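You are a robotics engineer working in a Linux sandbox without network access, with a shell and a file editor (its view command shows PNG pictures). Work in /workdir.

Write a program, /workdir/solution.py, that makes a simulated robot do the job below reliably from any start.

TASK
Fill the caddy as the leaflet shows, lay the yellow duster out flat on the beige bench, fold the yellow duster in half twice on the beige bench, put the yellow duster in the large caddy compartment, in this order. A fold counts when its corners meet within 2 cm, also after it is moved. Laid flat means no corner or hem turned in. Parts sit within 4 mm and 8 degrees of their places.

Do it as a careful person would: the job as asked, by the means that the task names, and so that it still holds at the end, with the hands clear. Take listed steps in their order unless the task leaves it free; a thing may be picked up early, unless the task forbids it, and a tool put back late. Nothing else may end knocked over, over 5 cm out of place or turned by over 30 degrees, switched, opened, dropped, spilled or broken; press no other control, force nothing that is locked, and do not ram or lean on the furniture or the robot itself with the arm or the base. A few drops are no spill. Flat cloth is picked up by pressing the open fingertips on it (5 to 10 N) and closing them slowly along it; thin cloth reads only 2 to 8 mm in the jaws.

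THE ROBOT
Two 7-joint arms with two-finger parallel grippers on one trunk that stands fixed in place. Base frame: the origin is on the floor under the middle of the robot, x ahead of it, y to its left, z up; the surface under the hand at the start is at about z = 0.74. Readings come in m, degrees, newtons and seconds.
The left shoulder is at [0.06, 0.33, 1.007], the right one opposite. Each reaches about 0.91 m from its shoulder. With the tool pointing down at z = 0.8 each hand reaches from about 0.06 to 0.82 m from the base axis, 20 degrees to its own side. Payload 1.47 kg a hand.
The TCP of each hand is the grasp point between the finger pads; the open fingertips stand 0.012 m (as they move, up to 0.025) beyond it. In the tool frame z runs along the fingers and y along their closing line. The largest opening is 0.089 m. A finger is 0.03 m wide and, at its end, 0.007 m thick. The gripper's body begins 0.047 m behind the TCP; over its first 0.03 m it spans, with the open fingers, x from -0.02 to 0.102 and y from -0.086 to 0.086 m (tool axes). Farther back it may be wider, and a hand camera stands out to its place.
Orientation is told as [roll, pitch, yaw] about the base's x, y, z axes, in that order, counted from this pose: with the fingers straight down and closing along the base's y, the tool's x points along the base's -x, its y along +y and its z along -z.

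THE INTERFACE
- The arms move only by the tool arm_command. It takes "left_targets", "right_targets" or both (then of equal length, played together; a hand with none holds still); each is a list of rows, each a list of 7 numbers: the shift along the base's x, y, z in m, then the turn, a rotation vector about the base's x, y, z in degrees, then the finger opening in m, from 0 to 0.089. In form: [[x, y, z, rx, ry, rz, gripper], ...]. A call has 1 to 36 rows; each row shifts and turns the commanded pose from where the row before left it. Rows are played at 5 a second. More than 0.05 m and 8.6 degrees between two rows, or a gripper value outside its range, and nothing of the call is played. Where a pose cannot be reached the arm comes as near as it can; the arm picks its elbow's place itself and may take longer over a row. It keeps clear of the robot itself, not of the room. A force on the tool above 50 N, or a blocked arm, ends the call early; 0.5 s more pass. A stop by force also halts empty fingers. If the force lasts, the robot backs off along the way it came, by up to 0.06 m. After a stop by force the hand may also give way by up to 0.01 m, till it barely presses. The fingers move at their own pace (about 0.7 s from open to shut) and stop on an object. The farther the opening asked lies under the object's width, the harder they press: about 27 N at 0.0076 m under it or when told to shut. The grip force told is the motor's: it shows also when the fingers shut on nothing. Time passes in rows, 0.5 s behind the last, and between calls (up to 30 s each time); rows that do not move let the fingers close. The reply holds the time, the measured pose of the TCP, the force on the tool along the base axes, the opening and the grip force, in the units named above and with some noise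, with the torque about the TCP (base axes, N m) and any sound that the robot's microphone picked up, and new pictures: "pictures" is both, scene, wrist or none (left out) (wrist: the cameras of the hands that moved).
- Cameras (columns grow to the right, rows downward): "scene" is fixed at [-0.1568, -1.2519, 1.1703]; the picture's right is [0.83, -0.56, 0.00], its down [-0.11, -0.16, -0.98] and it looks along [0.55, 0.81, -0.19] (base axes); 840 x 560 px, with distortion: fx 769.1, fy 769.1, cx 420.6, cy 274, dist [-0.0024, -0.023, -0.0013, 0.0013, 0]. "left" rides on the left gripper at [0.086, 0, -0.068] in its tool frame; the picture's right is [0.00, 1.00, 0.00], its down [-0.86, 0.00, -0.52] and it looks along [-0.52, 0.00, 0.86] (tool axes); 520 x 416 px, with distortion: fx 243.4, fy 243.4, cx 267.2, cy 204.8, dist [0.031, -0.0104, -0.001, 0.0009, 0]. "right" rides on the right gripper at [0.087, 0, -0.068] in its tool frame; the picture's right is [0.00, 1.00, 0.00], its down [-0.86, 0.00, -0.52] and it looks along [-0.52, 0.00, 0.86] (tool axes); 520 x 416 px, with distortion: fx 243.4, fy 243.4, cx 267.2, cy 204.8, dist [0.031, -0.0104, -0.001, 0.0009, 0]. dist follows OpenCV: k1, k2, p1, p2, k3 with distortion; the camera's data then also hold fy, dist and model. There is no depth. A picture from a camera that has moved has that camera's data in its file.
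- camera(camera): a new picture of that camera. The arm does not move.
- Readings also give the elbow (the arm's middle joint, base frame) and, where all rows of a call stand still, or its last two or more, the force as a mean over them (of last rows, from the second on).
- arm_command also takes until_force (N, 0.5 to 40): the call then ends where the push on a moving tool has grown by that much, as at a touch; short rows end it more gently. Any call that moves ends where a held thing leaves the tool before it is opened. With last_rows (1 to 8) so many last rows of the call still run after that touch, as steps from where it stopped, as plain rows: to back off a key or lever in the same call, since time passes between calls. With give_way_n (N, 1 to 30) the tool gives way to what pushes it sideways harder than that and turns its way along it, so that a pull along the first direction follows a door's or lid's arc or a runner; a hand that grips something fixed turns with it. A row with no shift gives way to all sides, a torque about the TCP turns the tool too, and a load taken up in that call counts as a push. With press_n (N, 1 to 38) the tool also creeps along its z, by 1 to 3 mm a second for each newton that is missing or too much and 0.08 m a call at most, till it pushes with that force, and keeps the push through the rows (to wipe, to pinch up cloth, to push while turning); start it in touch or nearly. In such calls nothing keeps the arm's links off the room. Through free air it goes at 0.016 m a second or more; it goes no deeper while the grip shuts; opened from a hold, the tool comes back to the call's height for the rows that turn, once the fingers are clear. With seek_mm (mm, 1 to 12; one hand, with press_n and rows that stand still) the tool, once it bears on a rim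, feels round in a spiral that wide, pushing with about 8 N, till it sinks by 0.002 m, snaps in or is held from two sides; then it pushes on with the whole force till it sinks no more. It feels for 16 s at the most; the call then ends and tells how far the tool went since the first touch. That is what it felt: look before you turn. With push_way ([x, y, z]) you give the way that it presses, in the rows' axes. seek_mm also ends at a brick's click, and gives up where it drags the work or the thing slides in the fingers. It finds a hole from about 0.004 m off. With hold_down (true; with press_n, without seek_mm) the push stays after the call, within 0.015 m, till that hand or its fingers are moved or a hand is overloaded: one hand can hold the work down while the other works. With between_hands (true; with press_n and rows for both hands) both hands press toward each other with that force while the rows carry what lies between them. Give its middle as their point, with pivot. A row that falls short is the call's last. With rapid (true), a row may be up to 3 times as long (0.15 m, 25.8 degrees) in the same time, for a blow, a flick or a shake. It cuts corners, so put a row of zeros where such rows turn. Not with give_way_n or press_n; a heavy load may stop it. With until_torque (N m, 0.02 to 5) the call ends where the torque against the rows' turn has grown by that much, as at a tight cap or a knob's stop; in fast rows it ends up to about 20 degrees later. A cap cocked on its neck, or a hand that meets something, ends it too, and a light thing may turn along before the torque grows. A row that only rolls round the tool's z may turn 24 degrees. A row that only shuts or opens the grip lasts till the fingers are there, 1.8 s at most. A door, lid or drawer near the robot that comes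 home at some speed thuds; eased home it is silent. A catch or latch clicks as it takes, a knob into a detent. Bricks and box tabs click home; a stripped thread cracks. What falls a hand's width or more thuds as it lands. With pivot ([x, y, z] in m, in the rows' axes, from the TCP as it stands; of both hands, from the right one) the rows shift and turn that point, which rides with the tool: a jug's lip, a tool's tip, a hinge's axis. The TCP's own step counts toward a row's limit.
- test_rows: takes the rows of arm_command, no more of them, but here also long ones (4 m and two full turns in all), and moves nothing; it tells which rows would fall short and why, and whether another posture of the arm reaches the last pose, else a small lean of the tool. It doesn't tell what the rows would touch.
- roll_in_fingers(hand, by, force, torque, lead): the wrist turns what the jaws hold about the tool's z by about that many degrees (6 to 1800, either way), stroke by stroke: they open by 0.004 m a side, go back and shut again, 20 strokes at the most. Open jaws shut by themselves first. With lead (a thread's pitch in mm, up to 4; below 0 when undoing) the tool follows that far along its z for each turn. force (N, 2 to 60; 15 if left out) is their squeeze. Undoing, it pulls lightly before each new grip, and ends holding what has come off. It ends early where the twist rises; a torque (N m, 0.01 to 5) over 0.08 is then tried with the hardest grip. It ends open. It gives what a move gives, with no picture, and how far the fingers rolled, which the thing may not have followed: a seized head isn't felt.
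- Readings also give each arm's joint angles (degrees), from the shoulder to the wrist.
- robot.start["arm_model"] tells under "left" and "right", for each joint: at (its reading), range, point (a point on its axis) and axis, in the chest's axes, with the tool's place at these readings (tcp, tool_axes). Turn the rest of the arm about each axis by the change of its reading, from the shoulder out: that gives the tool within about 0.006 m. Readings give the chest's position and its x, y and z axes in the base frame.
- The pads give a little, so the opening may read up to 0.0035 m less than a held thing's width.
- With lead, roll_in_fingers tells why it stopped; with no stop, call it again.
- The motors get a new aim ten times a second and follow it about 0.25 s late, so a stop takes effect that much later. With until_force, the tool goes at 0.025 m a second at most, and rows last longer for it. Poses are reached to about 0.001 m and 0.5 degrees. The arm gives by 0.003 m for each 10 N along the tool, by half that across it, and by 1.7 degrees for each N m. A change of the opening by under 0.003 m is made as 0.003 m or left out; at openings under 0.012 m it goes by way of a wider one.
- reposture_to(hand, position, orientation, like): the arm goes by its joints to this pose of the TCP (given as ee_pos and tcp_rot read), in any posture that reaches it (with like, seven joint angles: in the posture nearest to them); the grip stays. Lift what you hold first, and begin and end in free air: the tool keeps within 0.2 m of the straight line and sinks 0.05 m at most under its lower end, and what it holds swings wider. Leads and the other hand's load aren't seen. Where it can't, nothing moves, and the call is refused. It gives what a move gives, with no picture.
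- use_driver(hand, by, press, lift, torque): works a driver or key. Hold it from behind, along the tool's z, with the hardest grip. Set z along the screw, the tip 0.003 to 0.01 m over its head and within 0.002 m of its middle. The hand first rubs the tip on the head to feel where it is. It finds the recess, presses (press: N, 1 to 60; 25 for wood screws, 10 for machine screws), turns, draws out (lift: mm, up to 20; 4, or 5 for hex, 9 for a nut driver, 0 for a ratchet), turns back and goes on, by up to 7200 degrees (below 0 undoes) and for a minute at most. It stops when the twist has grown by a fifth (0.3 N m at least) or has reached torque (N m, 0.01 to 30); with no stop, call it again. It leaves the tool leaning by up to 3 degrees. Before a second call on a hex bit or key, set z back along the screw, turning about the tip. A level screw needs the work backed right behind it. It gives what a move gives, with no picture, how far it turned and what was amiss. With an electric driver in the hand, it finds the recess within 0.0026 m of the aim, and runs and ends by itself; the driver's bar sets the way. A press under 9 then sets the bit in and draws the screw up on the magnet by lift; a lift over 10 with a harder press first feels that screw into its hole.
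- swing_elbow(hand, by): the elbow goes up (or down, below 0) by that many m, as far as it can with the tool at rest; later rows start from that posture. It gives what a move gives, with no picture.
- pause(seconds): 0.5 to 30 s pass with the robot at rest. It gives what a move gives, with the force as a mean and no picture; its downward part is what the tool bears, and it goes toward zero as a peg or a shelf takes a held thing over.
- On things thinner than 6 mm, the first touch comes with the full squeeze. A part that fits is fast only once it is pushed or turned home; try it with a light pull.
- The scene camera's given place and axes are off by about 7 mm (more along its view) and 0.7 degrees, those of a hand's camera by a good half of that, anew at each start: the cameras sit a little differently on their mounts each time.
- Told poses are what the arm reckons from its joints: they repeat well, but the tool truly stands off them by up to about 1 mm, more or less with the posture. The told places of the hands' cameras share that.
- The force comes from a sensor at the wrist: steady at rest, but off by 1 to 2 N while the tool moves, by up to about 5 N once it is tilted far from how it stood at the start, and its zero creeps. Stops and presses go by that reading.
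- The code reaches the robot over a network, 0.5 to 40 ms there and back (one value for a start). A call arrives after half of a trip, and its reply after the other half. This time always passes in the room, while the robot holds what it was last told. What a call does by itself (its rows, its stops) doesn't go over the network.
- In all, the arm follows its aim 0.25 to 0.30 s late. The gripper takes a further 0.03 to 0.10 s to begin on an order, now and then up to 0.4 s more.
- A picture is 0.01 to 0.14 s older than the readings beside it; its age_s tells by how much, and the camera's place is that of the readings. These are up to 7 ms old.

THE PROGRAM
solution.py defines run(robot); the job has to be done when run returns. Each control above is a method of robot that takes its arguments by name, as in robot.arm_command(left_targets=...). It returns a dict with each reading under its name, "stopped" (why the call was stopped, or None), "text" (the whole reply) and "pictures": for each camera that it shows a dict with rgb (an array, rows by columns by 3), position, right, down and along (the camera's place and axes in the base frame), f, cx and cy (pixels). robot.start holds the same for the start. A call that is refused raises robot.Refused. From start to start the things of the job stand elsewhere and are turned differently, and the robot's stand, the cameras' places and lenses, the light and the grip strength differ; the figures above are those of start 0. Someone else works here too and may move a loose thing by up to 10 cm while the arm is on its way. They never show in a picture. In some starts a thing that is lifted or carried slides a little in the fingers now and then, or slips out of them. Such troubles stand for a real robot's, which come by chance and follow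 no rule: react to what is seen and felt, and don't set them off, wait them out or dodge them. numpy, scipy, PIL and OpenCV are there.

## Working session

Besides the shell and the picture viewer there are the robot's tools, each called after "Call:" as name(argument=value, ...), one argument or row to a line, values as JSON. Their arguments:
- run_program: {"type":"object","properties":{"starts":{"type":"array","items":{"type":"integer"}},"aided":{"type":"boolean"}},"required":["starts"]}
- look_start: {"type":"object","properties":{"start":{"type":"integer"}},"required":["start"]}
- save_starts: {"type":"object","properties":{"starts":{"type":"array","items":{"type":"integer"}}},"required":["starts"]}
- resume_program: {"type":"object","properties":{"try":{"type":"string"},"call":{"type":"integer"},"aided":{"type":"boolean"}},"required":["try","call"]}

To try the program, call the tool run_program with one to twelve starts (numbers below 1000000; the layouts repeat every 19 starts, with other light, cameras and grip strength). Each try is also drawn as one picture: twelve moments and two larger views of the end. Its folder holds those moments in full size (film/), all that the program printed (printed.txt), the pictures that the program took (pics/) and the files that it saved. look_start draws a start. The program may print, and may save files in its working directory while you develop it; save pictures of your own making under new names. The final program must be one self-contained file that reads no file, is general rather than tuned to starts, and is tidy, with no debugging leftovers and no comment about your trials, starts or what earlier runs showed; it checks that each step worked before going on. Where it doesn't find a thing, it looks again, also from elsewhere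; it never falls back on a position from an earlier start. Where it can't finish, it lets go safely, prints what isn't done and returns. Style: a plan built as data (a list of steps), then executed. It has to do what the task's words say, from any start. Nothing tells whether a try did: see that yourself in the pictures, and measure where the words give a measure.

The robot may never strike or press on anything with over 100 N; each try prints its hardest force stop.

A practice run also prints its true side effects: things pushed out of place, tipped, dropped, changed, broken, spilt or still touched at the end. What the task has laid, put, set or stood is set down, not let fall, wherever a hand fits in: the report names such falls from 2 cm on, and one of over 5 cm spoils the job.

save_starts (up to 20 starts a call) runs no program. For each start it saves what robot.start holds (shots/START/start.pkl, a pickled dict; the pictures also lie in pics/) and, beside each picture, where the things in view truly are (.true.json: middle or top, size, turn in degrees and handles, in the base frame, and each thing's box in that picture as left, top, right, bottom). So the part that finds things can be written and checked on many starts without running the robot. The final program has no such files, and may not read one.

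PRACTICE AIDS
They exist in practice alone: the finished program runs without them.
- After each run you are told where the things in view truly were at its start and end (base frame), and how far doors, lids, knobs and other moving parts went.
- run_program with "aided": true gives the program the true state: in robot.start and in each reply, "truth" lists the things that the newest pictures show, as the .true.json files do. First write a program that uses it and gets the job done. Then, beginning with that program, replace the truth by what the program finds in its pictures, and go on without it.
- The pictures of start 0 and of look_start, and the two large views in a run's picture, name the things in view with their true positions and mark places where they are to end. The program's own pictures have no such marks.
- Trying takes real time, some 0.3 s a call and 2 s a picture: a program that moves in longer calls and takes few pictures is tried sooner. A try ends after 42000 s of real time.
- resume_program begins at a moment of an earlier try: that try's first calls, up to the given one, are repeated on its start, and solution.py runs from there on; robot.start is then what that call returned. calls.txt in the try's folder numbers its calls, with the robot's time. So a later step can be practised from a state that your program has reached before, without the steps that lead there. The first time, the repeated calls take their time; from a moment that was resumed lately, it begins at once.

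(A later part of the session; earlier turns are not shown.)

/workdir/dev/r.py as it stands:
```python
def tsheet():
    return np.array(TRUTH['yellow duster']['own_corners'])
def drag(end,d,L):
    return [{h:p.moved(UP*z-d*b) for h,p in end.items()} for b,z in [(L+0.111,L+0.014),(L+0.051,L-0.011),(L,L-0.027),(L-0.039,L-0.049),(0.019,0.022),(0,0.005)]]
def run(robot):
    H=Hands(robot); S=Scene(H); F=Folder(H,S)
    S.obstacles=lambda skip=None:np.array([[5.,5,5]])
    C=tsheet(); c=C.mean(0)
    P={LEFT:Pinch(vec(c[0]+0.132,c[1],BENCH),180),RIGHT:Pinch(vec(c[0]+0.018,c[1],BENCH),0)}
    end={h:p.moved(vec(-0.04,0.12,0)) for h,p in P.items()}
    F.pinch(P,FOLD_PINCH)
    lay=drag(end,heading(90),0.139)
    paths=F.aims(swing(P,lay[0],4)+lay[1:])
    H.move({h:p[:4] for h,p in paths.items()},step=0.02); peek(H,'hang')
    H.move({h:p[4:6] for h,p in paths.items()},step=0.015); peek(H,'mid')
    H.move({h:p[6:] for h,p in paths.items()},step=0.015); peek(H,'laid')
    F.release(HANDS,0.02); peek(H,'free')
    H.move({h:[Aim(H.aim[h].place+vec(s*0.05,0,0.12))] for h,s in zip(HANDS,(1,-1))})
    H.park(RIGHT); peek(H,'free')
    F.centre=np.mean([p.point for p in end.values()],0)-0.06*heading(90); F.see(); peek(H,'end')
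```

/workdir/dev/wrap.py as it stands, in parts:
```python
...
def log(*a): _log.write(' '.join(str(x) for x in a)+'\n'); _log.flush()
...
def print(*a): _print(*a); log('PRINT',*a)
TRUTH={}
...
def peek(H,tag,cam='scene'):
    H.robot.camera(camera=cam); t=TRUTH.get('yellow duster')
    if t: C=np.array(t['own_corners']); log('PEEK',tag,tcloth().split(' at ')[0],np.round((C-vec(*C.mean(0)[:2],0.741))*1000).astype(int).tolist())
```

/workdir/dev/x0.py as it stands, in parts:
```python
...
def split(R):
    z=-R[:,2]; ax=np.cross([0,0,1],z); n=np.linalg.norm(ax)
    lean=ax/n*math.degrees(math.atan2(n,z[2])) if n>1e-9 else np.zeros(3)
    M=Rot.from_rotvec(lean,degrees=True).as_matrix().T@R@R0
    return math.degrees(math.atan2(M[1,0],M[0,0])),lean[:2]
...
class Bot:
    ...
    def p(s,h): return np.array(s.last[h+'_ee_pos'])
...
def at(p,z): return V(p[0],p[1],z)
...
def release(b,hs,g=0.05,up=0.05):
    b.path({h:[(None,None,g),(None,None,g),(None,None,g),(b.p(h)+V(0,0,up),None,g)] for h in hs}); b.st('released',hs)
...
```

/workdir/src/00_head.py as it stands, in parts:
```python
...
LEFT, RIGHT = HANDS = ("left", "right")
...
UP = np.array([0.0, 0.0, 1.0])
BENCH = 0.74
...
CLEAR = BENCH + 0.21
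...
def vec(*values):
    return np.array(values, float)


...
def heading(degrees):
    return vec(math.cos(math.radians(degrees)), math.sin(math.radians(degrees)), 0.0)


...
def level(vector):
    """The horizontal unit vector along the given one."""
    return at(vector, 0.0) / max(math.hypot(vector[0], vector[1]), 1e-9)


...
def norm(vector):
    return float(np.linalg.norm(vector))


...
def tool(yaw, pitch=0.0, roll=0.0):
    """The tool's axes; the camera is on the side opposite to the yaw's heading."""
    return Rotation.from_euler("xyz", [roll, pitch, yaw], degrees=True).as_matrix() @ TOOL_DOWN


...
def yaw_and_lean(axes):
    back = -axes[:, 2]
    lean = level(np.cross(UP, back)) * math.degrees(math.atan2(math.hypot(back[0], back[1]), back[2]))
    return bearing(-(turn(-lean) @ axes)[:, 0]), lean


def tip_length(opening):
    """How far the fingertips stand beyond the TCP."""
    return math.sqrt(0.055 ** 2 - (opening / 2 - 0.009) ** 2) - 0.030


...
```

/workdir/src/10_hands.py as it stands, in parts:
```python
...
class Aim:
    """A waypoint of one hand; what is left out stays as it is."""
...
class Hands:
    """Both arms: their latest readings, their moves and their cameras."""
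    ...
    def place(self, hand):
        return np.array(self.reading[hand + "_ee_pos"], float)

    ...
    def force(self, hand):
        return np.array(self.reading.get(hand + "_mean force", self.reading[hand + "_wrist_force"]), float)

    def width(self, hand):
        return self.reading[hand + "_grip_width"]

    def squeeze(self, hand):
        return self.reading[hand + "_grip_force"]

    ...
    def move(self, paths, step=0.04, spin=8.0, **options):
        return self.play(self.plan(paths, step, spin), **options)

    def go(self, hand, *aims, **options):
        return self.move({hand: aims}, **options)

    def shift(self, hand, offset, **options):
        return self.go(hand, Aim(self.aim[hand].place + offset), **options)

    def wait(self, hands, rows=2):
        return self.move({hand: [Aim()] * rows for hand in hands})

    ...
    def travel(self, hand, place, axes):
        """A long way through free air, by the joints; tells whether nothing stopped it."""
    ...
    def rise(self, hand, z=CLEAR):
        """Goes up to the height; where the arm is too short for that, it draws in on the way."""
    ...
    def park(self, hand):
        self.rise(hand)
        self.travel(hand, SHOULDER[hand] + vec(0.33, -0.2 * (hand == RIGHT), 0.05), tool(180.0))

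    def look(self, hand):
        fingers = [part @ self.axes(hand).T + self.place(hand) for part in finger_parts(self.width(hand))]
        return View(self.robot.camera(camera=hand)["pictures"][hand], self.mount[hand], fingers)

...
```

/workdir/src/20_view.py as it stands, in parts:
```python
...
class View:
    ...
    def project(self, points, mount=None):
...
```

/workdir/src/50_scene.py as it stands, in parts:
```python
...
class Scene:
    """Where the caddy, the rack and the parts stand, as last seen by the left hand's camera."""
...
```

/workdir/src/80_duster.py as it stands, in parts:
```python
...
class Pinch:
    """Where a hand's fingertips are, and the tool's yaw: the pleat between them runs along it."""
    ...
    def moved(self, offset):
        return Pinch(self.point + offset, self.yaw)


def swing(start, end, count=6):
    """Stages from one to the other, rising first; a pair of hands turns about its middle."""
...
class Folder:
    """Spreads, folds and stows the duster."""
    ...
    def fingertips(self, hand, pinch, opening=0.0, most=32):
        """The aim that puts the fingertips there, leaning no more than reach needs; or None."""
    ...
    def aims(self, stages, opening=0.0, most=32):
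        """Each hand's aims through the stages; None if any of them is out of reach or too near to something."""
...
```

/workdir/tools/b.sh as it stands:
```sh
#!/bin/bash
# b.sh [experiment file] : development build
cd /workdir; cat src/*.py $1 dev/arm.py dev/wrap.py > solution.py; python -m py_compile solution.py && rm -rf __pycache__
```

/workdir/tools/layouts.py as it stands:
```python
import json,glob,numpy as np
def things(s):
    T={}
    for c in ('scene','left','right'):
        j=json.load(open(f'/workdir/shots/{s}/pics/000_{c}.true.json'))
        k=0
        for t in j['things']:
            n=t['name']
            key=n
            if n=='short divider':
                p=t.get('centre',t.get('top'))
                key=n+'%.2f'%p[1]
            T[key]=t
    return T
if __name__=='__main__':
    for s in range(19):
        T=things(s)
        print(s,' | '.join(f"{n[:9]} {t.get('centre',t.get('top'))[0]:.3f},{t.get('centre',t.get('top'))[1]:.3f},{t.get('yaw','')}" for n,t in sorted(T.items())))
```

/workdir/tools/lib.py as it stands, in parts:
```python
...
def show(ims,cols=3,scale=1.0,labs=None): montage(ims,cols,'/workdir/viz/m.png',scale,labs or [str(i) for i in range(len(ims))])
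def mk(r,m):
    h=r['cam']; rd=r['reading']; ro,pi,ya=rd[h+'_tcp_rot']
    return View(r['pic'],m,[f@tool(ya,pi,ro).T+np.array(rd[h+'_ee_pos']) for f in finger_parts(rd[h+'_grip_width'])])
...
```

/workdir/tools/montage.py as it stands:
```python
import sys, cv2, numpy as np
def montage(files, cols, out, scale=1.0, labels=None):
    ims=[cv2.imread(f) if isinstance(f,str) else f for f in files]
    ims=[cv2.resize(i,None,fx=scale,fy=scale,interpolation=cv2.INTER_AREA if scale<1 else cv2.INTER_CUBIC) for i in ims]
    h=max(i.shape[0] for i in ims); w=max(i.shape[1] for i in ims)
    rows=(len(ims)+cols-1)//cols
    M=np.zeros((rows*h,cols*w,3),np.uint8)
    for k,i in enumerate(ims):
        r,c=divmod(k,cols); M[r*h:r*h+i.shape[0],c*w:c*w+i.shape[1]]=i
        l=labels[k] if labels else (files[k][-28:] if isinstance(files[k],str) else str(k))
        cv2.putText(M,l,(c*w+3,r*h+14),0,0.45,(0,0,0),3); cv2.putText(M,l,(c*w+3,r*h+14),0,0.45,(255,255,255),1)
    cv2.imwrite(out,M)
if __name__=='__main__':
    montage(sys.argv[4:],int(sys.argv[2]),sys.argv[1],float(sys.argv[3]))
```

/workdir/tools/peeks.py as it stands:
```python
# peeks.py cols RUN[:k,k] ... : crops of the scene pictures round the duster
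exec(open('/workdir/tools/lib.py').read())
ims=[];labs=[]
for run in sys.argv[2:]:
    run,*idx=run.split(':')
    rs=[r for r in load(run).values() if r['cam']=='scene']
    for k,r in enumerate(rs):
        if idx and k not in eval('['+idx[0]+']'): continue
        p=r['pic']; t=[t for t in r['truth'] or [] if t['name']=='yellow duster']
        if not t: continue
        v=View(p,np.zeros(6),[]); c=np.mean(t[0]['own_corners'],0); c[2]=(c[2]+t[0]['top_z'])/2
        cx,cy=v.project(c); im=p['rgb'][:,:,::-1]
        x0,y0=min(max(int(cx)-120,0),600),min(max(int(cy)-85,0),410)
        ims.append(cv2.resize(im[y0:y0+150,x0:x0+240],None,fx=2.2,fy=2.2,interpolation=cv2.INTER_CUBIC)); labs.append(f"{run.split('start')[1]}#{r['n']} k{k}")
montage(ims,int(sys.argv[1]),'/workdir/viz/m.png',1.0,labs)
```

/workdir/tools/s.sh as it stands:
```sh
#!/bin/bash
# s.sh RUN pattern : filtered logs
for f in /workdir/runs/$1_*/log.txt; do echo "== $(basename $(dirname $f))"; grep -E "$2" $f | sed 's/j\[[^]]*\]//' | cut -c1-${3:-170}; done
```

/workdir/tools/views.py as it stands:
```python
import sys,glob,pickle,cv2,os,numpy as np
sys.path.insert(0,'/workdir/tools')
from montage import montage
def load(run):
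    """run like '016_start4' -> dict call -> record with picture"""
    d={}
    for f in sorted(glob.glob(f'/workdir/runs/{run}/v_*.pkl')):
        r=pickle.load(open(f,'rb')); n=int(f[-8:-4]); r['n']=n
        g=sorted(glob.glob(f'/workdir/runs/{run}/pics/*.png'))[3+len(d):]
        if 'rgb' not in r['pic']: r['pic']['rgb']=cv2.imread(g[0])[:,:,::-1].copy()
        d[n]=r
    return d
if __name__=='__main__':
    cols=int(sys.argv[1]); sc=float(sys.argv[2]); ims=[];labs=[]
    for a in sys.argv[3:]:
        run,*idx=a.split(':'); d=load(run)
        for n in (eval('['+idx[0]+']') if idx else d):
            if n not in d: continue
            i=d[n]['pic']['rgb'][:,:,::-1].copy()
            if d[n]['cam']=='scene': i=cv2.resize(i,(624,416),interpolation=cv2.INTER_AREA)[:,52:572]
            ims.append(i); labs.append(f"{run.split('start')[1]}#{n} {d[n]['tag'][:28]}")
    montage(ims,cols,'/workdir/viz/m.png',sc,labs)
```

```bash
cd /workdir && cat > /tmp/a.py <<'E'
exec(open('/workdir/tools/lib.py').read())
class R: pass
r=R(); r.start=pickle.load(open('shots/1/start.pkl','rb')); H=Hands(r); S=Scene(H); F=Folder(H,S)
S.obstacles=lambda skip=None:np.array([[5.,5,5]])
def drag(end,d,L):
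    return [{h:p.moved(UP*z-d*b) for h,p in end.items()} for b,z in [(L+0.111,L+0.014),(L+0.051,L-0.011),(L,L-0.027),(L-0.039,L-0.049),(0.019,0.022),(0,0.005)]]
c=vec(0.445,-0.098,0)
P={LEFT:Pinch(vec(c[0]+0.132,c[1],BENCH),180),RIGHT:Pinch(vec(c[0]+0.018,c[1],BENCH),0)}
end={h:p.moved(vec(-0.04,0.12,0)) for h,p in P.items()}
lay=drag(end,heading(90),0.139)
for st in swing(P,lay[0],4)+lay[1:]:
    a={h:F.fingertips(h,p) for h,p in st.items()}
    print([np.round(p.point,3) for p in st.values()],[x and round(norm(yaw_and_lean(x.axes)[1])) for x in a.values()],bool(F.aims([st])))
# reach map for the two yaws
for hand,yaw in ((LEFT,180),(LEFT,0),(RIGHT,0),(RIGHT,180)):
    print(hand,yaw)
    for x in (0.7,0.6,0.5,0.4,0.3):
        print(x,' '.join((lambda a:'--' if a is None else '%2d'%round(norm(yaw_and_lean(a.axes)[1])))(F.fingertips(hand,Pinch(vec(x,y,BENCH+0.14),yaw))) for y in np.arange(0.3,-0.31,-0.05)))
E
python /tmp/a.py
```

```text
[array([ 0.572, -0.114,  0.798]), array([ 0.458, -0.114,  0.798])] [0, 0] True
[array([ 0.563, -0.144,  0.834]), array([ 0.449, -0.144,  0.834])] [0, 0] True
[array([ 0.551, -0.182,  0.865]), array([ 0.437, -0.182,  0.865])] [4, 0] False
[array([ 0.537, -0.228,  0.893]), array([ 0.423, -0.228,  0.893])] [8, 0] False
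[array([ 0.537, -0.168,  0.868]), array([ 0.423, -0.168,  0.868])] [0, 0] True
[array([ 0.537, -0.117,  0.852]), array([ 0.423, -0.117,  0.852])] [0, 0] True
[array([ 0.537, -0.078,  0.83 ]), array([ 0.423, -0.078,  0.83 ])] [0, 0] True
[array([0.537, 0.003, 0.762]), array([0.423, 0.003, 0.762])] [0, 0] True
[array([0.537, 0.022, 0.745]), array([0.423, 0.022, 0.745])] [0, 0] True
left 180
0.7  0  0  0  0  0  0  8 12 16 24 32 -- --
0.6  0  0  0  0  0  0  0  0  0  8 12 20 32
0.5  0  0  0  0  0  0  0  0  0  0  0  8 16
0.4  0  0  0  0  0  0  0  0  0  0  0  0  4
0.3  0  0  0  0  0  0  0  0  0  0  0  0  0
left 0
0.7 -- -- --  0  0  0  8 12 16 24 32 -- --
0.6 -- -- --  0  0  0  0  0  0  8 12 20 32
0.5 -- --  0  0  0  0  0  0  0  0  0  8 16
0.4 -- --  0  0  0  0  0  0  0  0  0  0  4
0.3 --  0  0  0  0  0  0  0  0  0  0  0  0
right 0
0.7 -- -- 32 24 16 12  8  0  0  0 -- -- --
0.6 32 20 12  8  0  0  0  0  0  0 -- -- --
0.5 16  8  0  0  0  0  0  0  0  0  0 -- --
0.4  4  0  0  0  0  0  0  0  0  0  0 -- --
0.3  0  0  0  0  0  0  0  0  0  0  0  0 --
right 180
0.7 -- -- 32 24 16 12  8  0  0  0  0  0  0
0.6 32 20 12  8  0  0  0  0  0  0  0  0  0
0.5 16  8  0  0  0  0  0  0  0  0  0  0  0
0.4  4  0  0  0  0  0  0  0  0  0  0  0  0
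0.3  0  0  0  0  0  0  0  0  0  0  0  0  0
```

```bash
cd /workdir && sed -i 's/vec(-0.04,0.12,0)/vec(-0.02,0.22,0)/' dev/r.py && tools/b.sh dev/r.py
```

```text
(no output)
```

Call:
resume_program(
  try="027_start1",
  call=93,
  aided=true,
)

```text
start 1: the program ran to its end; ended at 225 s after 31 calls; force stops 0; side effects: none; picture: runs/029_start1/film.png
truly, at the start (base frame, m): caddy middle [0.52, 0.41, 0.765], turned -90.0 degrees; long divider middle [0.344, 0.41, 0.765], turned -90.0 degrees; short divider middle [0.379, 0.476, 0.765], turned -90.0 degrees; short divider middle [0.379, 0.344, 0.765], turned -90.0 degrees; glass spray bottle middle [0.267, 0.348, 0.816], turned -33.0 degrees; cream cleaner bottle middle [0.355, 0.6, 0.811], turned -24.0 degrees; pink sponge middle [0.293, 0.475, 0.77], turned -78.0 degrees; yellow duster middle [0.482, -0.068, 0.754], its own corners [[0.515, 0.018, 0.741], [0.594, -0.031, 0.745], [0.425, -0.22, 0.741], [0.361, 0.004, 0.741]], 40% lying open; beige bench top [0.53, -0.28, 0.74], turned -90.0 degrees; large caddy compartment top [0.52, 0.464, 0.743], turned -90.0 degrees; leaflet middle [0.734, 0.41, 0.873], turned -90.0 degrees
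truly, at the end (base frame, m): caddy middle [0.52, 0.41, 0.765], turned -90.0 degrees; long divider middle [0.344, 0.41, 0.765], turned -90.0 degrees; short divider middle [0.379, 0.476, 0.765], turned -90.0 degrees; short divider middle [0.379, 0.344, 0.765], turned -90.0 degrees; glass spray bottle middle [0.267, 0.348, 0.816], turned -33.0 degrees; cream cleaner bottle middle [0.355, 0.6, 0.811], turned -24.0 degrees; pink sponge middle [0.293, 0.475, 0.77], turned -78.0 degrees; yellow duster middle [0.498, 0.052, 0.745], its own corners [[0.411, 0.006, 0.741], [0.428, -0.02, 0.749], [0.442, -0.038, 0.741], [0.461, -0.012, 0.741]], 28% lying open; beige bench top [0.53, -0.28, 0.74], turned -90.0 degrees; large caddy compartment top [0.52, 0.464, 0.743], turned -90.0 degrees
```

```bash
cd /workdir && tools/s.sh 029 'PEEK|PINCH|Error|SEE' 170; python tools/views.py 3 1.0 029_start1:'range(6,28)'
```

```text
== 029_start1
PINCH [0.0043, 0.006] [array([ 0.6, -1.5, -1. ]), array([1.9, 1. , 0.7])]
PEEK hang open 0.09 top 0.907 gaps [52, 24, 39, 33, 54, 52] [[-13, 27, 19], [-8, -25, 18], [7, -20, 0], [13, 19, 0]]
PEEK mid open 0.1 top 0.906 gaps [49, 24, 40, 38, 60, 45] [[-16, 28, 18], [-9, -20, 16], [9, -24, 0], [16, 15, 0]]
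PEEK laid open 0.25 top 0.774 gaps [32, 24, 32, 54, 54, 36] [[-24, 23, 0], [-8, -4, 8], [6, -22, 0], [26, 3, 0]]
PEEK free open 0.28 top 0.774 gaps [32, 24, 32, 53, 54, 35] [[-25, 22, 0], [-8, -4, 8], [7, -22, 0], [26, 4, 0]]
PEEK free open 0.28 top 0.774 gaps [32, 24, 32, 53, 54, 35] [[-25, 22, 0], [-8, -4, 8], [7, -22, 0], [26, 4, 0]]
SEE 0.236 True 0.0145 [141. 146. 142. 156.] [11. 15. 15. 14.] open 0.28 top 0.774 gaps [32, 24, 32, 53, 54, 35] at [ 0.436 -0.016] z [0, 8, 0, 0]
PEEK end open 0.28 top 0.774 gaps [32, 24, 32, 53, 54, 35] [[-25, 22, 0], [-8, -4, 8], [7, -22, 0], [26, 4, 0]]Traceback (most recent call last):
  File "/workdir/tools/views.py", line 22, in <module>
    montage(ims,cols,'/workdir/viz/m.png',sc,labs)
    ~~~~~~~^^^^^^^^^^^^^^^^^^^^^^^^^^^^^^^^^^^^^^^
  File "/workdir/tools/montage.py", line 5, in montage
    h=max(i.shape[0] for i in ims); w=max(i.shape[1] for i in ims)
ValueError: max() iterable argument is empty
```

```bash
cd /workdir && python tools/peeks.py 3 029_start1:0,1,2,4; cp viz/m.png viz/a.png; python - <<'E'
exec(open('/workdir/tools/lib.py').read())
d=load('029_start1'); print(list(d))
ims=[]
for r in d.values():
    if r['cam']=='left':
        v=mk(r,np.zeros(6)); c=vec(0.5,0.05,0.75); cx,cy=v.project(c); im=r['pic']['rgb'][:,:,::-1]
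        x0,y0=max(int(cx)-90,0),max(int(cy)-75,0)
        ims.append(cv2.resize(im[y0:y0+150,x0:x0+180],None,fx=2.2,fy=2.2,interpolation=cv2.INTER_CUBIC))
show(ims,4)
a=cv2.imread('viz/a.png'); b=cv2.imread('viz/m.png'); w=max(a.shape[1],b.shape[1])
cv2.imwrite('viz/m.png',np.vstack([np.pad(x,((0,0),(0,w-x.shape[1]),(0,0))) for x in (a,b)]))
E
```

```text
[8, 10, 12, 14, 17, 21, 24, 27, 30, 31]
```

View /workdir/viz/m.png

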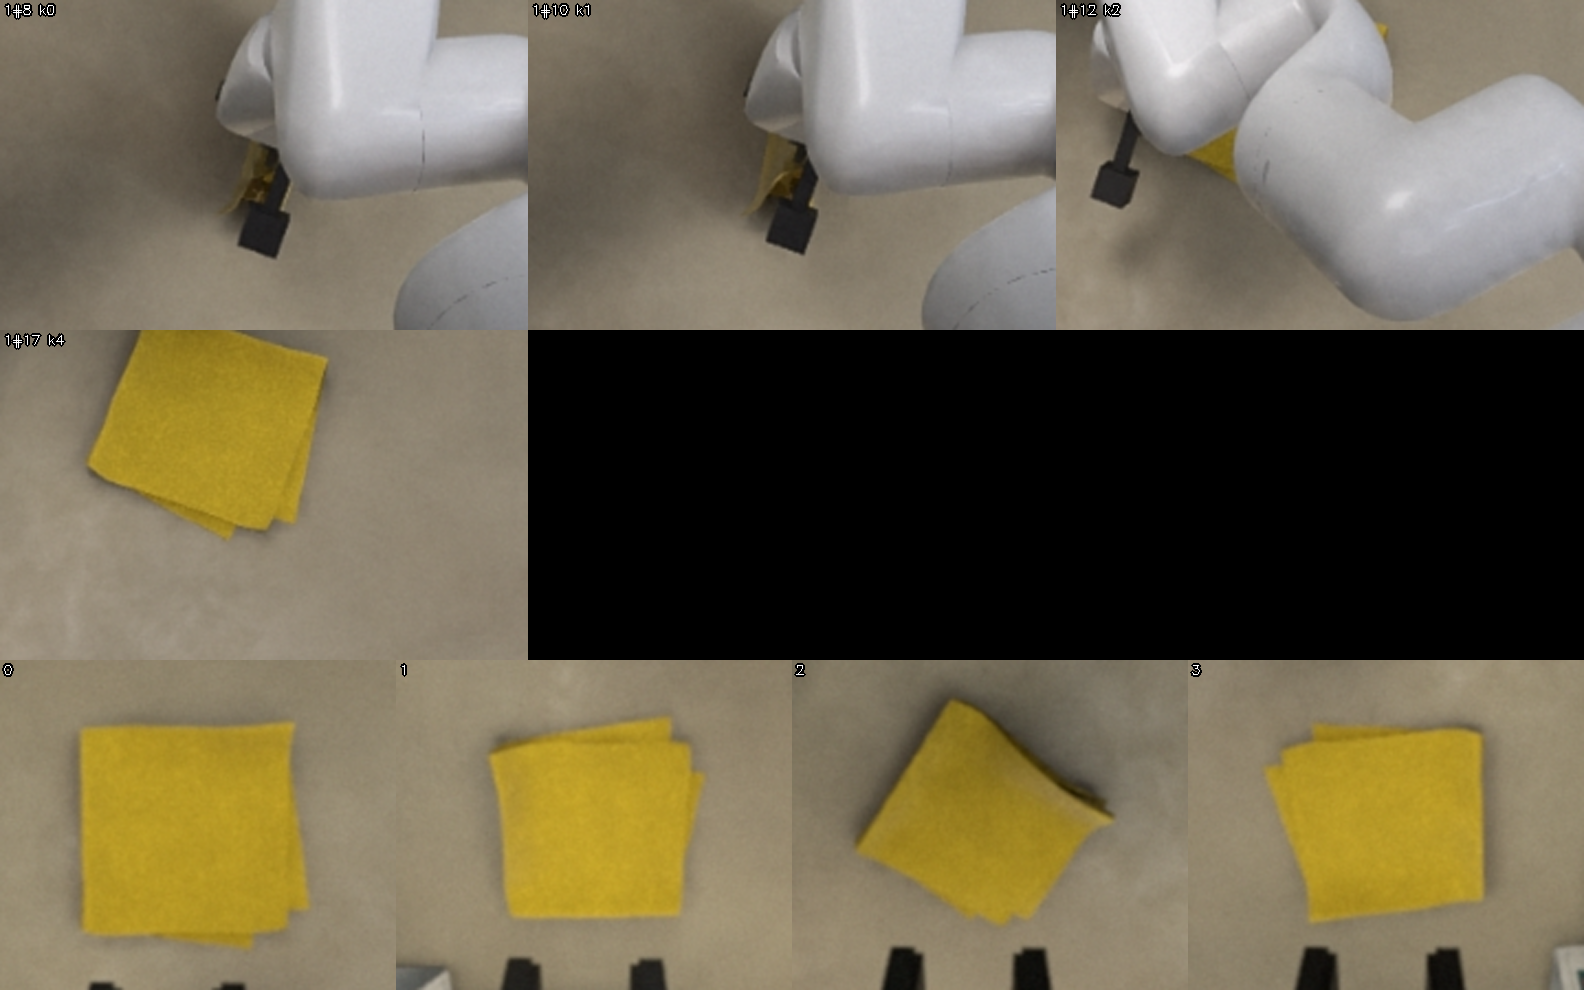

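```bash
cd /workdir && grep -n "def fold2\|def pinch\|def edge" -A14 dev/x0.py | head -80; cat > dev/r.py <<'E'
PRESS,INSET,OPENING=14,0.018,0.05
def tsheet():
    return np.array(TRUTH['yellow duster']['own_corners'])
def drag(end,d,L):
    return [{h:p.moved(UP*z-d*b) for h,p in end.items()} for b,z in [(L+0.111,L+0.014),(L+0.051,L-0.011),(L,L-0.027),(L-0.039,L-0.049),(0.019,0.022),(0,0.005)]]
def xpinch(F,pinches,opening,press,rows=3):
        hands = F.hands
        low = {hand: Aim(at(pinch.point, BENCH + 0.0065 + tip_length(opening)), tool(pinch.yaw))
               for hand, pinch in pinches.items()}
        middle = np.mean([pinch.point for pinch in pinches.values()], 0)
        for hand, pinch in pinches.items():
            apart = level(pinch.point - middle) * max(0.12 - norm(pinch.point - middle), 0)
            standby = F.fingertips(hand, pinch.moved(apart + UP * (CLEAR - BENCH - 0.02)))
            hands.rise(hand)
            hands.travel(hand, standby.place, standby.axes)
        hands.move({hand: [Aim(aim.place + UP * 0.07, aim.axes, opening), aim] for hand, aim in low.items()}, step=0.03)
        hands.move({hand: [Aim()] * 4 for hand in pinches}, press_n=press)
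        log('PRESS',[(round((hands.place(h)[2]-tip_length(opening)-BENCH)*1000,1),hands.force(h)) for h in pinches])
        hands.move({hand: [Aim()] * 2 + [Aim(opening=0.0)] * rows for hand in pinches}, press_n=press)
        log('PINCH',[hands.width(h) for h in pinches],[np.round((hands.place(h)-low[h].place)*1000,1) for h in pinches])
def run(robot):
    H=Hands(robot); S=Scene(H); F=Folder(H,S)
    S.obstacles=lambda skip=None:np.array([[5.,5,5]])
    C=tsheet(); c=C.mean(0)
    P={LEFT:Pinch(vec(c[0]+0.132,c[1],BENCH),180),RIGHT:Pinch(vec(c[0]+INSET,c[1],BENCH),0)}
    end={h:p.moved(vec(-0.02,0.22,0)) for h,p in P.items()}
    xpinch(F,P,OPENING,PRESS); peek(H,'pinched')
    lay=drag(end,heading(90),0.139)
    paths=F.aims(swing(P,lay[0],4)+lay[1:])
    H.move({h:p[:4] for h,p in paths.items()},step=0.02); peek(H,'hang'); log('PINCH',[H.width(h) for h in P])
    H.move({h:p[4:] for h,p in paths.items()},step=0.015)
    F.release(HANDS,0.02); peek(H,'free')
    H.move({h:[Aim(H.aim[h].place+vec(s*0.05,0,0.12))] for h,s in zip(HANDS,(1,-1))})
    H.park(RIGHT); peek(H,'free')
E
tools/b.sh dev/r.py
```

```text
81:    def pinch(s,hs,force=7):
82-        s.path({h:[(V(*s.p(h)[:2],0.7445+tip(s.g[h])),)] for h in hs})
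83-        s.rows({h:[[0,0,0,0,0,0,s.g[h]]]*3+[[0,0,0,0,0,0,0]]*3 for h in hs},press_n=force); s.st('pinch',hs)
84-def thing(r,name): return [t for t in r['truth'] if t['name']==name]
85-def D(yaw,pitch=0,roll=0): return rpy(roll,pitch,yaw)
86-def U(a): return V(math.cos(math.radians(a)),math.sin(math.radians(a)),0)
87-def ang(v): return math.degrees(math.atan2(v[1],v[0]))
88-def unit(v): v=np.array(v,float).copy(); v[2]=0; return v/np.linalg.norm(v)
89-def at(p,z): return V(p[0],p[1],z)
90-def stretch(b,lim=1.0):
91-    for i in range(14):
92-        u=unit(b.p('left')-b.p('right'))
93-        T=(b.f('right')-b.f('left'))@u/2
94-        if T>lim: break
95-        b.path({'left':[(b.p('left')+u*0.003,)],'right':[(b.p('right')-u*0.003,)]})
```

Call:
resume_program(
  try="027_start1",
  call=93,
  aided=true,
)

```text
start 1: the program ran to its end; ended at 204 s after 16 calls; force stops 0; side effects: none; picture: runs/030_start1/film.png
truly, at the start (base frame, m): caddy middle [0.52, 0.41, 0.765], turned -90.0 degrees; long divider middle [0.344, 0.41, 0.765], turned -90.0 degrees; short divider middle [0.379, 0.476, 0.765], turned -90.0 degrees; short divider middle [0.379, 0.344, 0.765], turned -90.0 degrees; glass spray bottle middle [0.267, 0.348, 0.816], turned -33.0 degrees; cream cleaner bottle middle [0.355, 0.6, 0.811], turned -24.0 degrees; pink sponge middle [0.293, 0.475, 0.77], turned -78.0 degrees; yellow duster middle [0.482, -0.068, 0.754], its own corners [[0.515, 0.018, 0.741], [0.594, -0.031, 0.745], [0.425, -0.22, 0.741], [0.361, 0.004, 0.741]], 40% lying open; beige bench top [0.53, -0.28, 0.74], turned -90.0 degrees; large caddy compartment top [0.52, 0.464, 0.743], turned -90.0 degrees; leaflet middle [0.734, 0.41, 0.873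], turned -90.0 degrees
truly, at the end (base frame, m): caddy middle [0.52, 0.41, 0.765], turned -90.0 degrees; long divider middle [0.344, 0.41, 0.765], turned -90.0 degrees; short divider middle [0.379, 0.476, 0.765], turned -90.0 degrees; short divider middle [0.379, 0.344, 0.765], turned -90.0 degrees; cream cleaner bottle middle [0.355, 0.6, 0.811], turned -24.0 degrees; pink sponge middle [0.293, 0.475, 0.77], turned -78.0 degrees; yellow duster middle [0.494, -0.119, 0.77], its own corners [[0.426, -0.104, 0.741], [0.44, -0.181, 0.741], [0.48, -0.194, 0.741], [0.463, -0.089, 0.741]], 18% lying open; beige bench top [0.53, -0.28, 0.74], turned -90.0 degrees; large caddy compartment top [0.52, 0.464, 0.743], turned -90.0 degrees
```

```bash
cd /workdir && sed -i '1s/.*/PRESS,INSET,OPENING=7,0.008,0.05/' dev/r.py && tools/b.sh dev/r.py
```

```text
(no output)
```

Call:
resume_program(
  try="027_start1",
  call=93,
  aided=true,
)

```text
start 1: the program ran to its end; ended at 204 s after 16 calls; force stops 0; side effects: none; picture: runs/031_start1/film.png
truly, at the start (base frame, m): caddy middle [0.52, 0.41, 0.765], turned -90.0 degrees; long divider middle [0.344, 0.41, 0.765], turned -90.0 degrees; short divider middle [0.379, 0.476, 0.765], turned -90.0 degrees; short divider middle [0.379, 0.344, 0.765], turned -90.0 degrees; glass spray bottle middle [0.267, 0.348, 0.816], turned -33.0 degrees; cream cleaner bottle middle [0.355, 0.6, 0.811], turned -24.0 degrees; pink sponge middle [0.293, 0.475, 0.77], turned -78.0 degrees; yellow duster middle [0.482, -0.068, 0.754], its own corners [[0.515, 0.018, 0.741], [0.594, -0.031, 0.745], [0.425, -0.22, 0.741], [0.361, 0.004, 0.741]], 40% lying open; beige bench top [0.53, -0.28, 0.74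], turned -90.0 degrees; large caddy compartment top [0.52, 0.464, 0.743], turned -90.0 degrees; leaflet middle [0.734, 0.41, 0.873], turned -90.0 degrees
truly, at the end (base frame, m): caddy middle [0.52, 0.41, 0.765], turned -90.0 degrees; long divider middle [0.344, 0.41, 0.765], turned -90.0 degrees; short divider middle [0.379, 0.476, 0.765], turned -90.0 degrees; short divider middle [0.379, 0.344, 0.765], turned -90.0 degrees; cream cleaner bottle middle [0.355, 0.6, 0.811], turned -24.0 degrees; pink sponge middle [0.293, 0.475, 0.77], turned -78.0 degrees; yellow duster middle [0.518, -0.095, 0.771], its own corners [[0.433, -0.083, 0.741], [0.431, -0.112, 0.741], [0.44, -0.146, 0.741], [0.53, -0.076, 0.741]], 23% lying open; beige bench top [0.53, -0.28, 0.74], turned -90.0 degrees; large caddy compartment top [0.52, 0.464, 0.743], turned -90.0 degrees
```

```bash
cd /workdir && tools/s.sh '03[01]' 'PEEK|PINCH|PRESS|Error|SEE' 170; grep -E "pinch" runs/028_start1/log.txt runs/029_start1/log.txt| tail -2 | cut -c1-420
```

```text
== 030_start1
PRESS [(np.float64(1.2), array([-1.34,  1.24,  8.87])), (np.float64(2.2), array([-1.83, -1.25, 11.26]))]
PINCH [0.0043, 0.0032] [array([ 1.9, -2.8, -3. ]), array([ 3.7,  2.5, -1.7])]
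PEEK pinched open 0.45 top 0.764 gaps [258, 8, 263, 8, 264, 257] [[3, 131, 2], [-7, -127, 5], [-8, -133, 0], [11, 129, 0]]
PEEK hang open 0.1 top 0.902 gaps [42, 42, 79, 46, 74, 71] [[-22, 21, 12], [-17, -21, 13], [19, -40, 0], [20, 39, 0]]
PINCH [0.0043, 0.0028]
PEEK free open 0.18 top 0.846 gaps [78, 42, 106, 40, 105, 95] [[-26, 38, 0], [-12, -39, 0], [28, -52, 0], [11, 53, 0]]
PEEK free open 0.18 top 0.846 gaps [78, 42, 106, 40, 105, 95] [[-26, 38, 0], [-12, -39, 0], [28, -52, 0], [11, 53, 0]]
== 031_start1
PRESS [(np.float64(1.5), array([-0.59,  0.38,  3.58])), (np.float64(2.9), array([-0.79, -0.15,  4.43]))]
PINCH [0.0028, 0.0041] [array([ 0.6, -2.3, -3. ]), array([ 2. ,  1.3, -1.6])]
PEEK pinched open 0.45 top 0.762 gaps [259, 9, 266, 6, 266, 259] [[2, 131, 2], [-4, -128, 6], [-6, -135, 0], [8, 131, 0]]
PEEK hang open 0.15 top 0.907 gaps [35, 28, 114, 109, 55, 121] [[-31, 16, 13], [-31, -19, 15], [-13, -34, 0], [75, 38, 0]]
PINCH [0.0028, 0.0028]
PEEK free open 0.23 top 0.857 gaps [29, 35, 114, 97, 63, 105] [[-26, 21, 0], [-28, -8, 0], [-19, -42, 0], [72, 28, 0]]
PEEK free open 0.23 top 0.857 gaps [29, 35, 114, 97, 63, 105] [[-26, 21, 0], [-28, -8, 0], [-19, -42, 0], [72, 28, 0]]
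runs/029_start1/log.txt:  #5 187s/10 pinch l:[ 0.5764 -0.099  0.7668] [ -0.1  -0.2 -179.9] F[ 0. -0.2 -0.2] T[ 0.02 0.01 -0.02] w0.05 j[16, 61, 40, 68, -38, 64, 58] r:[ 0.4637 -0.0983 0.7674] [ 0.1 -0.1 -0.1] F[0.1 0.3 0.3] T[-0.04 0.  0. ] w0.05 j[31, 19, -1, 130, 1, 31, -151]
runs/029_start1/log.txt:  #6 193s/46 pinch l:[ 0.5776 -0.0995 0.7661] [  0.2  0.3 -179.8] F[-1.  0.2 7.7] T[ 0.  0.07 -0.02] w0.0043 j[16, 61, 39, 68, -38, 63, 58] r:[ 0.4649 -0.097  0.7678] [ 0.2 -0.4 -0.2] F[ 0.2 -0.7 6.8] T[-0.04 0.05 0.01] w0.006 j[31, 19, -1, 130, 1, 31, -150]
```

```bash
cd /workdir && python - <<'E'
s=open('dev/r.py').read()
s=s.replace("[Aim()] * 2 + [Aim(opening=0.0)] * rows for","[Aim()] * 3 + [Aim(opening=float(o)) for o in np.linspace(opening,0,ROWS+1)[1:]] + [Aim()]*2 for")
s=s.replace("lay=drag(end,heading(90),0.139)","lay=drag(end,heading(90),0.164-OPENING/2)")
s=s.replace("log('PRESS',[(round((hands.place(h)[2]-tip_length(opening)-BENCH)*1000,1),hands.force(h)) for h in pinches])","")
s=s.replace("; peek(H,'free')\n    H.move","\n    H.move")
s='PRESS,INSET,OPENING,ROWS=7,0.018,0.08,10\n'+s.split('\n',1)[1]
open('dev/r.py','w').write(s)
E
tools/b.sh dev/r.py
```

```text
(no output)
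```

Call:
resume_program(
  try="027_start1",
  call=93,
  aided=true,
)

```text
start 1: the program ran to its end; ended at 206 s after 15 calls; force stops 0; side effects: none; picture: runs/032_start1/film.png
truly, at the start (base frame, m): caddy middle [0.52, 0.41, 0.765], turned -90.0 degrees; long divider middle [0.344, 0.41, 0.765], turned -90.0 degrees; short divider middle [0.379, 0.476, 0.765], turned -90.0 degrees; short divider middle [0.379, 0.344, 0.765], turned -90.0 degrees; glass spray bottle middle [0.267, 0.348, 0.816], turned -33.0 degrees; cream cleaner bottle middle [0.355, 0.6, 0.811], turned -24.0 degrees; pink sponge middle [0.293, 0.475, 0.77], turned -78.0 degrees; yellow duster middle [0.482, -0.068, 0.754], its own corners [[0.515, 0.018, 0.741], [0.594, -0.031, 0.745], [0.425, -0.22, 0.741], [0.361, 0.004, 0.741]], 40% lying open; beige bench top [0.53, -0.28, 0.74], turned -90.0 degrees; large caddy compartment top [0.52, 0.464, 0.743], turned -90.0 degrees; leaflet middle [0.734, 0.41, 0.873], turned -90.0 degrees
truly, at the end (base frame, m): caddy middle [0.52, 0.41, 0.765], turned -90.0 degrees; long divider middle [0.344, 0.41, 0.765], turned -90.0 degrees; short divider middle [0.379, 0.476, 0.765], turned -90.0 degrees; short divider middle [0.379, 0.344, 0.765], turned -90.0 degrees; cream cleaner bottle middle [0.355, 0.6, 0.811], turned -24.0 degrees; pink sponge middle [0.293, 0.475, 0.77], turned -78.0 degrees; yellow duster middle [0.491, -0.102, 0.77], its own corners [[0.434, -0.045, 0.741], [0.424, -0.138, 0.741], [0.462, -0.164, 0.741], [0.436, -0.102, 0.741]], 18% lying open; beige bench top [0.53, -0.28, 0.74], turned -90.0 degrees; large caddy compartment top [0.52, 0.464, 0.743], turned -90.0 degrees
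```

```bash
cd /workdir && tools/s.sh '032' 'PEEK|PINCH|PRESS|Error|SEE' 170
```

```text
== 032_start1
PINCH [0.0112, 0.0076] [array([ 0.6, -1.9,  4.4]), array([2.1, 1.5, 5.9])]
PEEK pinched open 0.4 top 0.778 gaps [226, 12, 229, 9, 236, 219] [[1, 117, 2], [-3, -109, 7], [-4, -119, 0], [6, 110, 0]]
PEEK hang open 0.11 top 0.909 gaps [53, 49, 66, 25, 91, 31] [[-13, 39, 19], [-9, -14, 22], [25, -41, 0], [-4, 16, 17]]
PINCH [0.0104, 0.0041]
PEEK free open 0.18 top 0.842 gaps [94, 46, 67, 57, 122, 38] [[-5, 67, 0], [-15, -26, 0], [23, -52, 0], [-3, 10, 0]]
```

```bash
cd /workdir; grep -vE "PEEK|camera" runs/032_start1/log.txt | sed 's/j\[[^]]*\]//g; s/T\[[^]]*\]//g' | sed -n 4,12p | cut -c1-420; python tools/peeks.py 3 032_start1 030_start1
```

```text
  #4 184s/7 travel<xpinch r:[ 0.3997 -0.0981 0.9542] [ 0. -0.1 0. ] F[ 0.1 -0.1 -0.1]  w0.0888 
  #5 186s/10 xpinch l:[ 0.5768 -0.0985 0.762 ] [  0.1  0.1 -180. ] F[ 0.2 -0.4 0.3]  w0.0799  r:[ 0.4628 -0.0976 0.7617] [ 0. -0.1 -0.1] F[-0.3 -0.1 0.3]  w0.0799 
  #6 188s/14 xpinch l:[ 0.5776 -0.0991 0.7566] [  0.1  0.2 -180. ] F[-1.4 0.9 7.6]  w0.0812  r:[ 0.4636 -0.0973 0.7579] [ 0.1 -0.2 -0.1] F[-1.8 -0.4 7.1]  w0.0812 
  #7 197s/66 xpinch l:[ 0.5776 -0.0999 0.7663] [ 0.5  0.2 179.9] F[-0.9 -0.1 7.9]  w0.0112  r:[ 0.4651 -0.0965 0.7678] [ 0. -0.2 0.2] F[ 0.3 -1.  8.6]  w0.0076 
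PINCH [0.0112, 0.0076] [array([ 0.6, -1.9,  4.4]), array([2.1, 1.5, 5.9])]
  #9 199s/79  l:[ 0.5557 -0.1109 0.897 ] [ -0.4 -0.1 179.8] F[-0.9 -0.2 -0.2]  w0.0104  r:[ 0.4406 -0.1142 0.8976] [-0.2 0.2 -0.2] F[ 1.1 -0.1 0.1]  w0.0041 
PINCH [0.0104, 0.0041]
  #11 200s/84  l:[ 0.5566 -0.0995 0.8927] [ -0.4  -0.1 -179.9] F[-1.3 -0.7 0. ]  w0.0104  r:[ 0.4415 -0.1089 0.8957] [-0.2 0.2 -0.2] F[ 0.9 0.1 -0.1]  w0.0041  right hand out of reach, approached as far as the arm can: row 1 (row 1: the arm would meet the other arm; short by 0.007 m and 0.0 degrees)
  #12 202s/88 release l:[ 0.5562 -0.0986 0.9525] [ -0.4  -0.2 -179.8] F[ 0.1 0.1 -0.4]  w0.0204  r:[ 0.4409 -0.1091 0.955 ] [-0.2 0.2 -0.2] F[ 0.3 -0.2 -0.2]  w0.02 
```

View /workdir/viz/m.png

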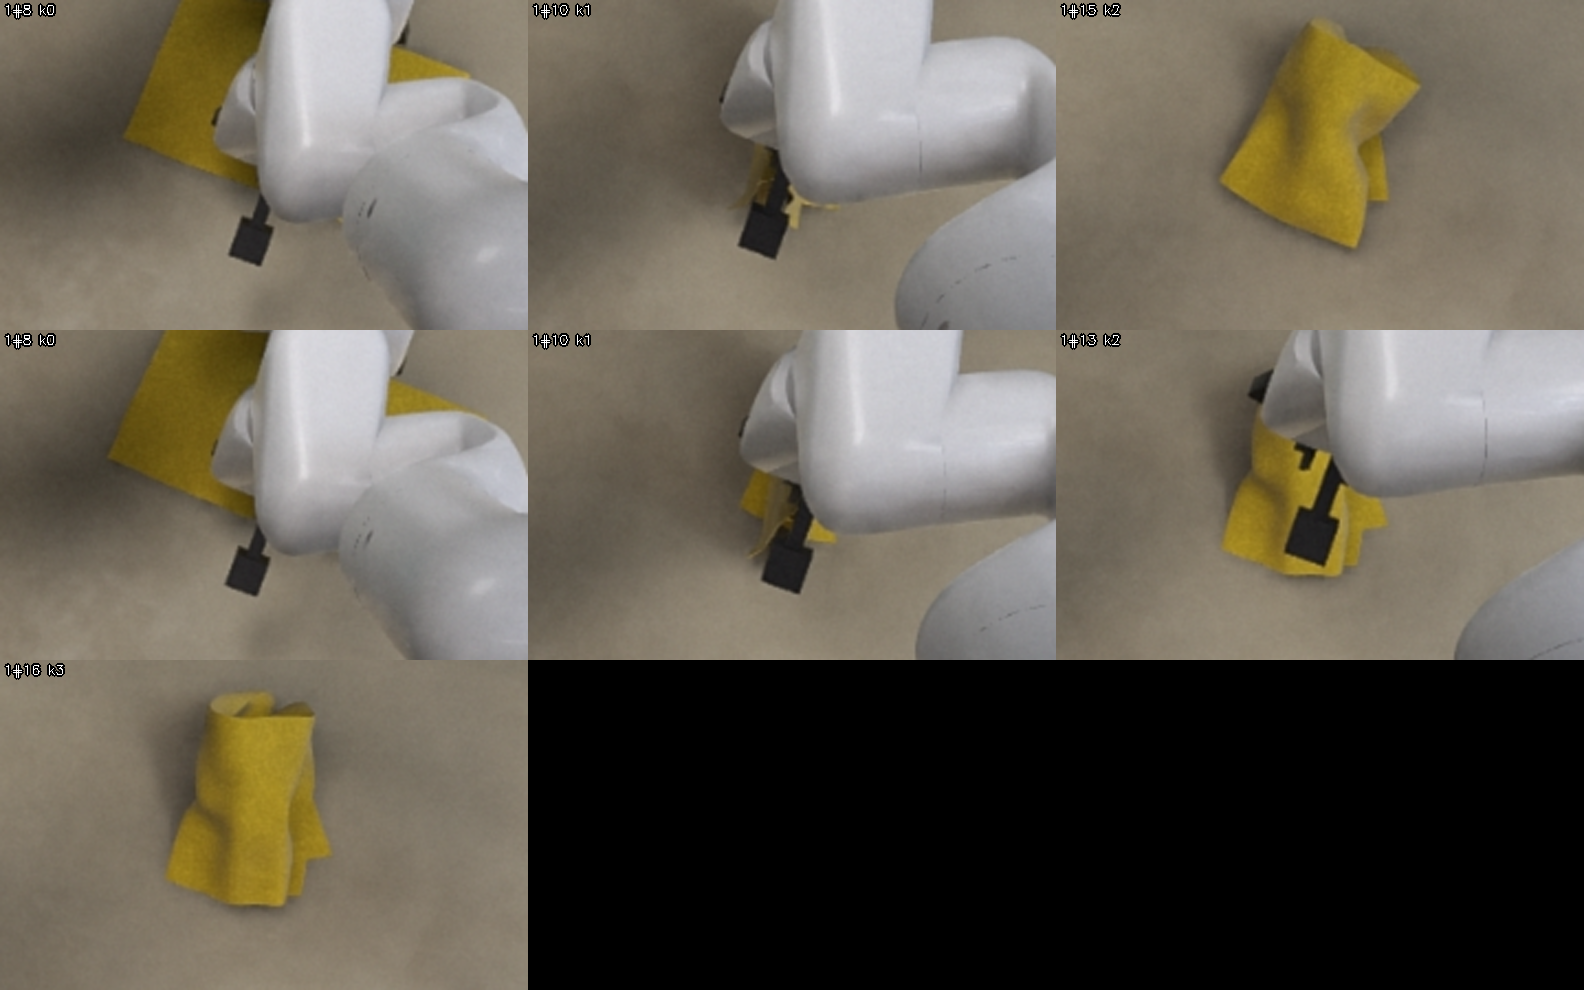

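```bash
cd /workdir && cat > dev/r.py <<'E'
def tsheet():
    return np.array(TRUTH['yellow duster']['own_corners'])
def watch(H,h,p,opening,steps,press=7):
    H.rise(h); H.travel(h,at(p.point,0.9),tool(p.yaw))
    H.go(h,Aim(at(p.point,0.82),None,opening),Aim(at(p.point,BENCH+0.0075+tip_length(opening))),step=0.03)
    H.move({h:[Aim()]*4},press_n=press)
    for o in steps:
        H.move({h:[Aim(opening=o)]*3},press_n=press); H.look(h); log('W',o,H.width(h),H.squeeze(h),H.force(h),round((H.place(h)[2]-tip_length(H.width(h))-BENCH)*1000,1))
    for dz in (0.012,0.025):
        H.shift(h,UP*dz,step=0.01); H.wait([h],1); H.look(h); log('W up',H.width(h))
def run(robot):
    H=Hands(robot); S=Scene(H); F=Folder(H,S)
    C=tsheet(); c=C.mean(0); H.park(LEFT)
    watch(H,RIGHT,Pinch(vec(c[0]+0.012,c[1]-0.06,BENCH),0),0.05,(0.035,0.02,0.01,0.0))
    H.shift(RIGHT,-UP*0.034); F.release([RIGHT],0.05)
    watch(H,RIGHT,Pinch(vec(c[0]+0.012,c[1]+0.06,BENCH),0),0.08,(0.055,0.03,0.012,0.0))
    H.shift(RIGHT,-UP*0.034); F.release([RIGHT],0.05)
E
tools/b.sh dev/r.py
cat > tools/jaws.py <<'E'
# jaws.py cols RUN ... : crops round the fingertips
exec(open('/workdir/tools/lib.py').read())
ims=[];labs=[]
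for run in sys.argv[2:]:
    run,*idx=run.split(':')
    rs=[r for r in load(run).values() if r['cam']!='scene' and 'see' not in r['tag']]
    for k,r in enumerate(rs):
        if idx and k not in eval('['+idx[0]+']'): continue
        ims.append(cv2.resize(r['pic']['rgb'][170:330,187:347,::-1],None,fx=1.6,fy=1.6,interpolation=cv2.INTER_CUBIC)); labs.append(f"#{r['n']} w{r['reading'][r['cam']+'_grip_width']}")
montage(ims,int(sys.argv[1]),'/workdir/viz/m.png',1.0,labs)
E
```

```text
(no output)
```

Call:
resume_program(
  try="027_start1",
  call=93,
  aided=true,
)

```text
start 1: the program ran to its end; ended at 223 s after 42 calls; force stops 0; side effects: none; picture: runs/033_start1/film.png
truly, at the start (base frame, m): caddy middle [0.52, 0.41, 0.765], turned -90.0 degrees; long divider middle [0.344, 0.41, 0.765], turned -90.0 degrees; short divider middle [0.379, 0.476, 0.765], turned -90.0 degrees; short divider middle [0.379, 0.344, 0.765], turned -90.0 degrees; glass spray bottle middle [0.267, 0.348, 0.816], turned -33.0 degrees; cream cleaner bottle middle [0.355, 0.6, 0.811], turned -24.0 degrees; pink sponge middle [0.293, 0.475, 0.77], turned -78.0 degrees; yellow duster middle [0.482, -0.068, 0.754], its own corners [[0.515, 0.018, 0.741], [0.594, -0.031, 0.745], [0.425, -0.22, 0.741], [0.361, 0.004, 0.741]], 40% lying open; beige bench top [0.53, -0.28, 0.74], turned -90.0 degrees; large caddy compartment top [0.52, 0.464, 0.743], turned -90.0 degrees; leaflet middle [0.734, 0.41, 0.873], turned -90.0 degrees
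truly, at the end (base frame, m): caddy middle [0.52, 0.41, 0.765], turned -90.0 degrees; long divider middle [0.344, 0.41, 0.765], turned -90.0 degrees; short divider middle [0.379, 0.476, 0.765], turned -90.0 degrees; short divider middle [0.379, 0.344, 0.765], turned -90.0 degrees; glass spray bottle middle [0.267, 0.348, 0.816], turned -33.0 degrees; cream cleaner bottle middle [0.355, 0.6, 0.811], turned -24.0 degrees; pink sponge middle [0.293, 0.475, 0.77], turned -78.0 degrees; yellow duster middle [0.5, -0.101, 0.745], its own corners [[0.41, 0.008, 0.745], [0.418, -0.207, 0.747], [0.424, -0.244, 0.741], [0.436, 0.037, 0.741]], 49% lying open; beige bench top [0.53, -0.28, 0.74], turned -90.0 degrees; leaflet middle [0.734, 0.41, 0.873], turned -90.0 degrees
```

```bash
cd /workdir && tools/s.sh '033' '^W|Error' 170; python tools/jaws.py 6 033_start1
```

```text
== 033_start1
W 0.035 0.0328 1.6 [0.54 0.02 7.41] 2.9
W 0.02 0.0196 1.2 [-0.55 -0.24  7.83] 2.9
W 0.01 0.0104 2.4 [-0.17  0.05  6.92] 2.9
W 0.0 0.0036 6.2 [0.09 1.39 6.92] 3.0
W up 0.0028
W up 0.0028
W 0.055 0.0556 2.5 [ 1.33 -0.36  8.23] 2.9
W 0.03 0.0308 1.7 [ 1.16 -0.63  7.57] 3.3
W 0.012 0.0153 9.8 [-0.03 -0.22  7.52] 3.2
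W 0.0 0.0136 21.2 [-0.15 -0.46  7.59] 2.9
W up 0.0136
W up 0.0136
```

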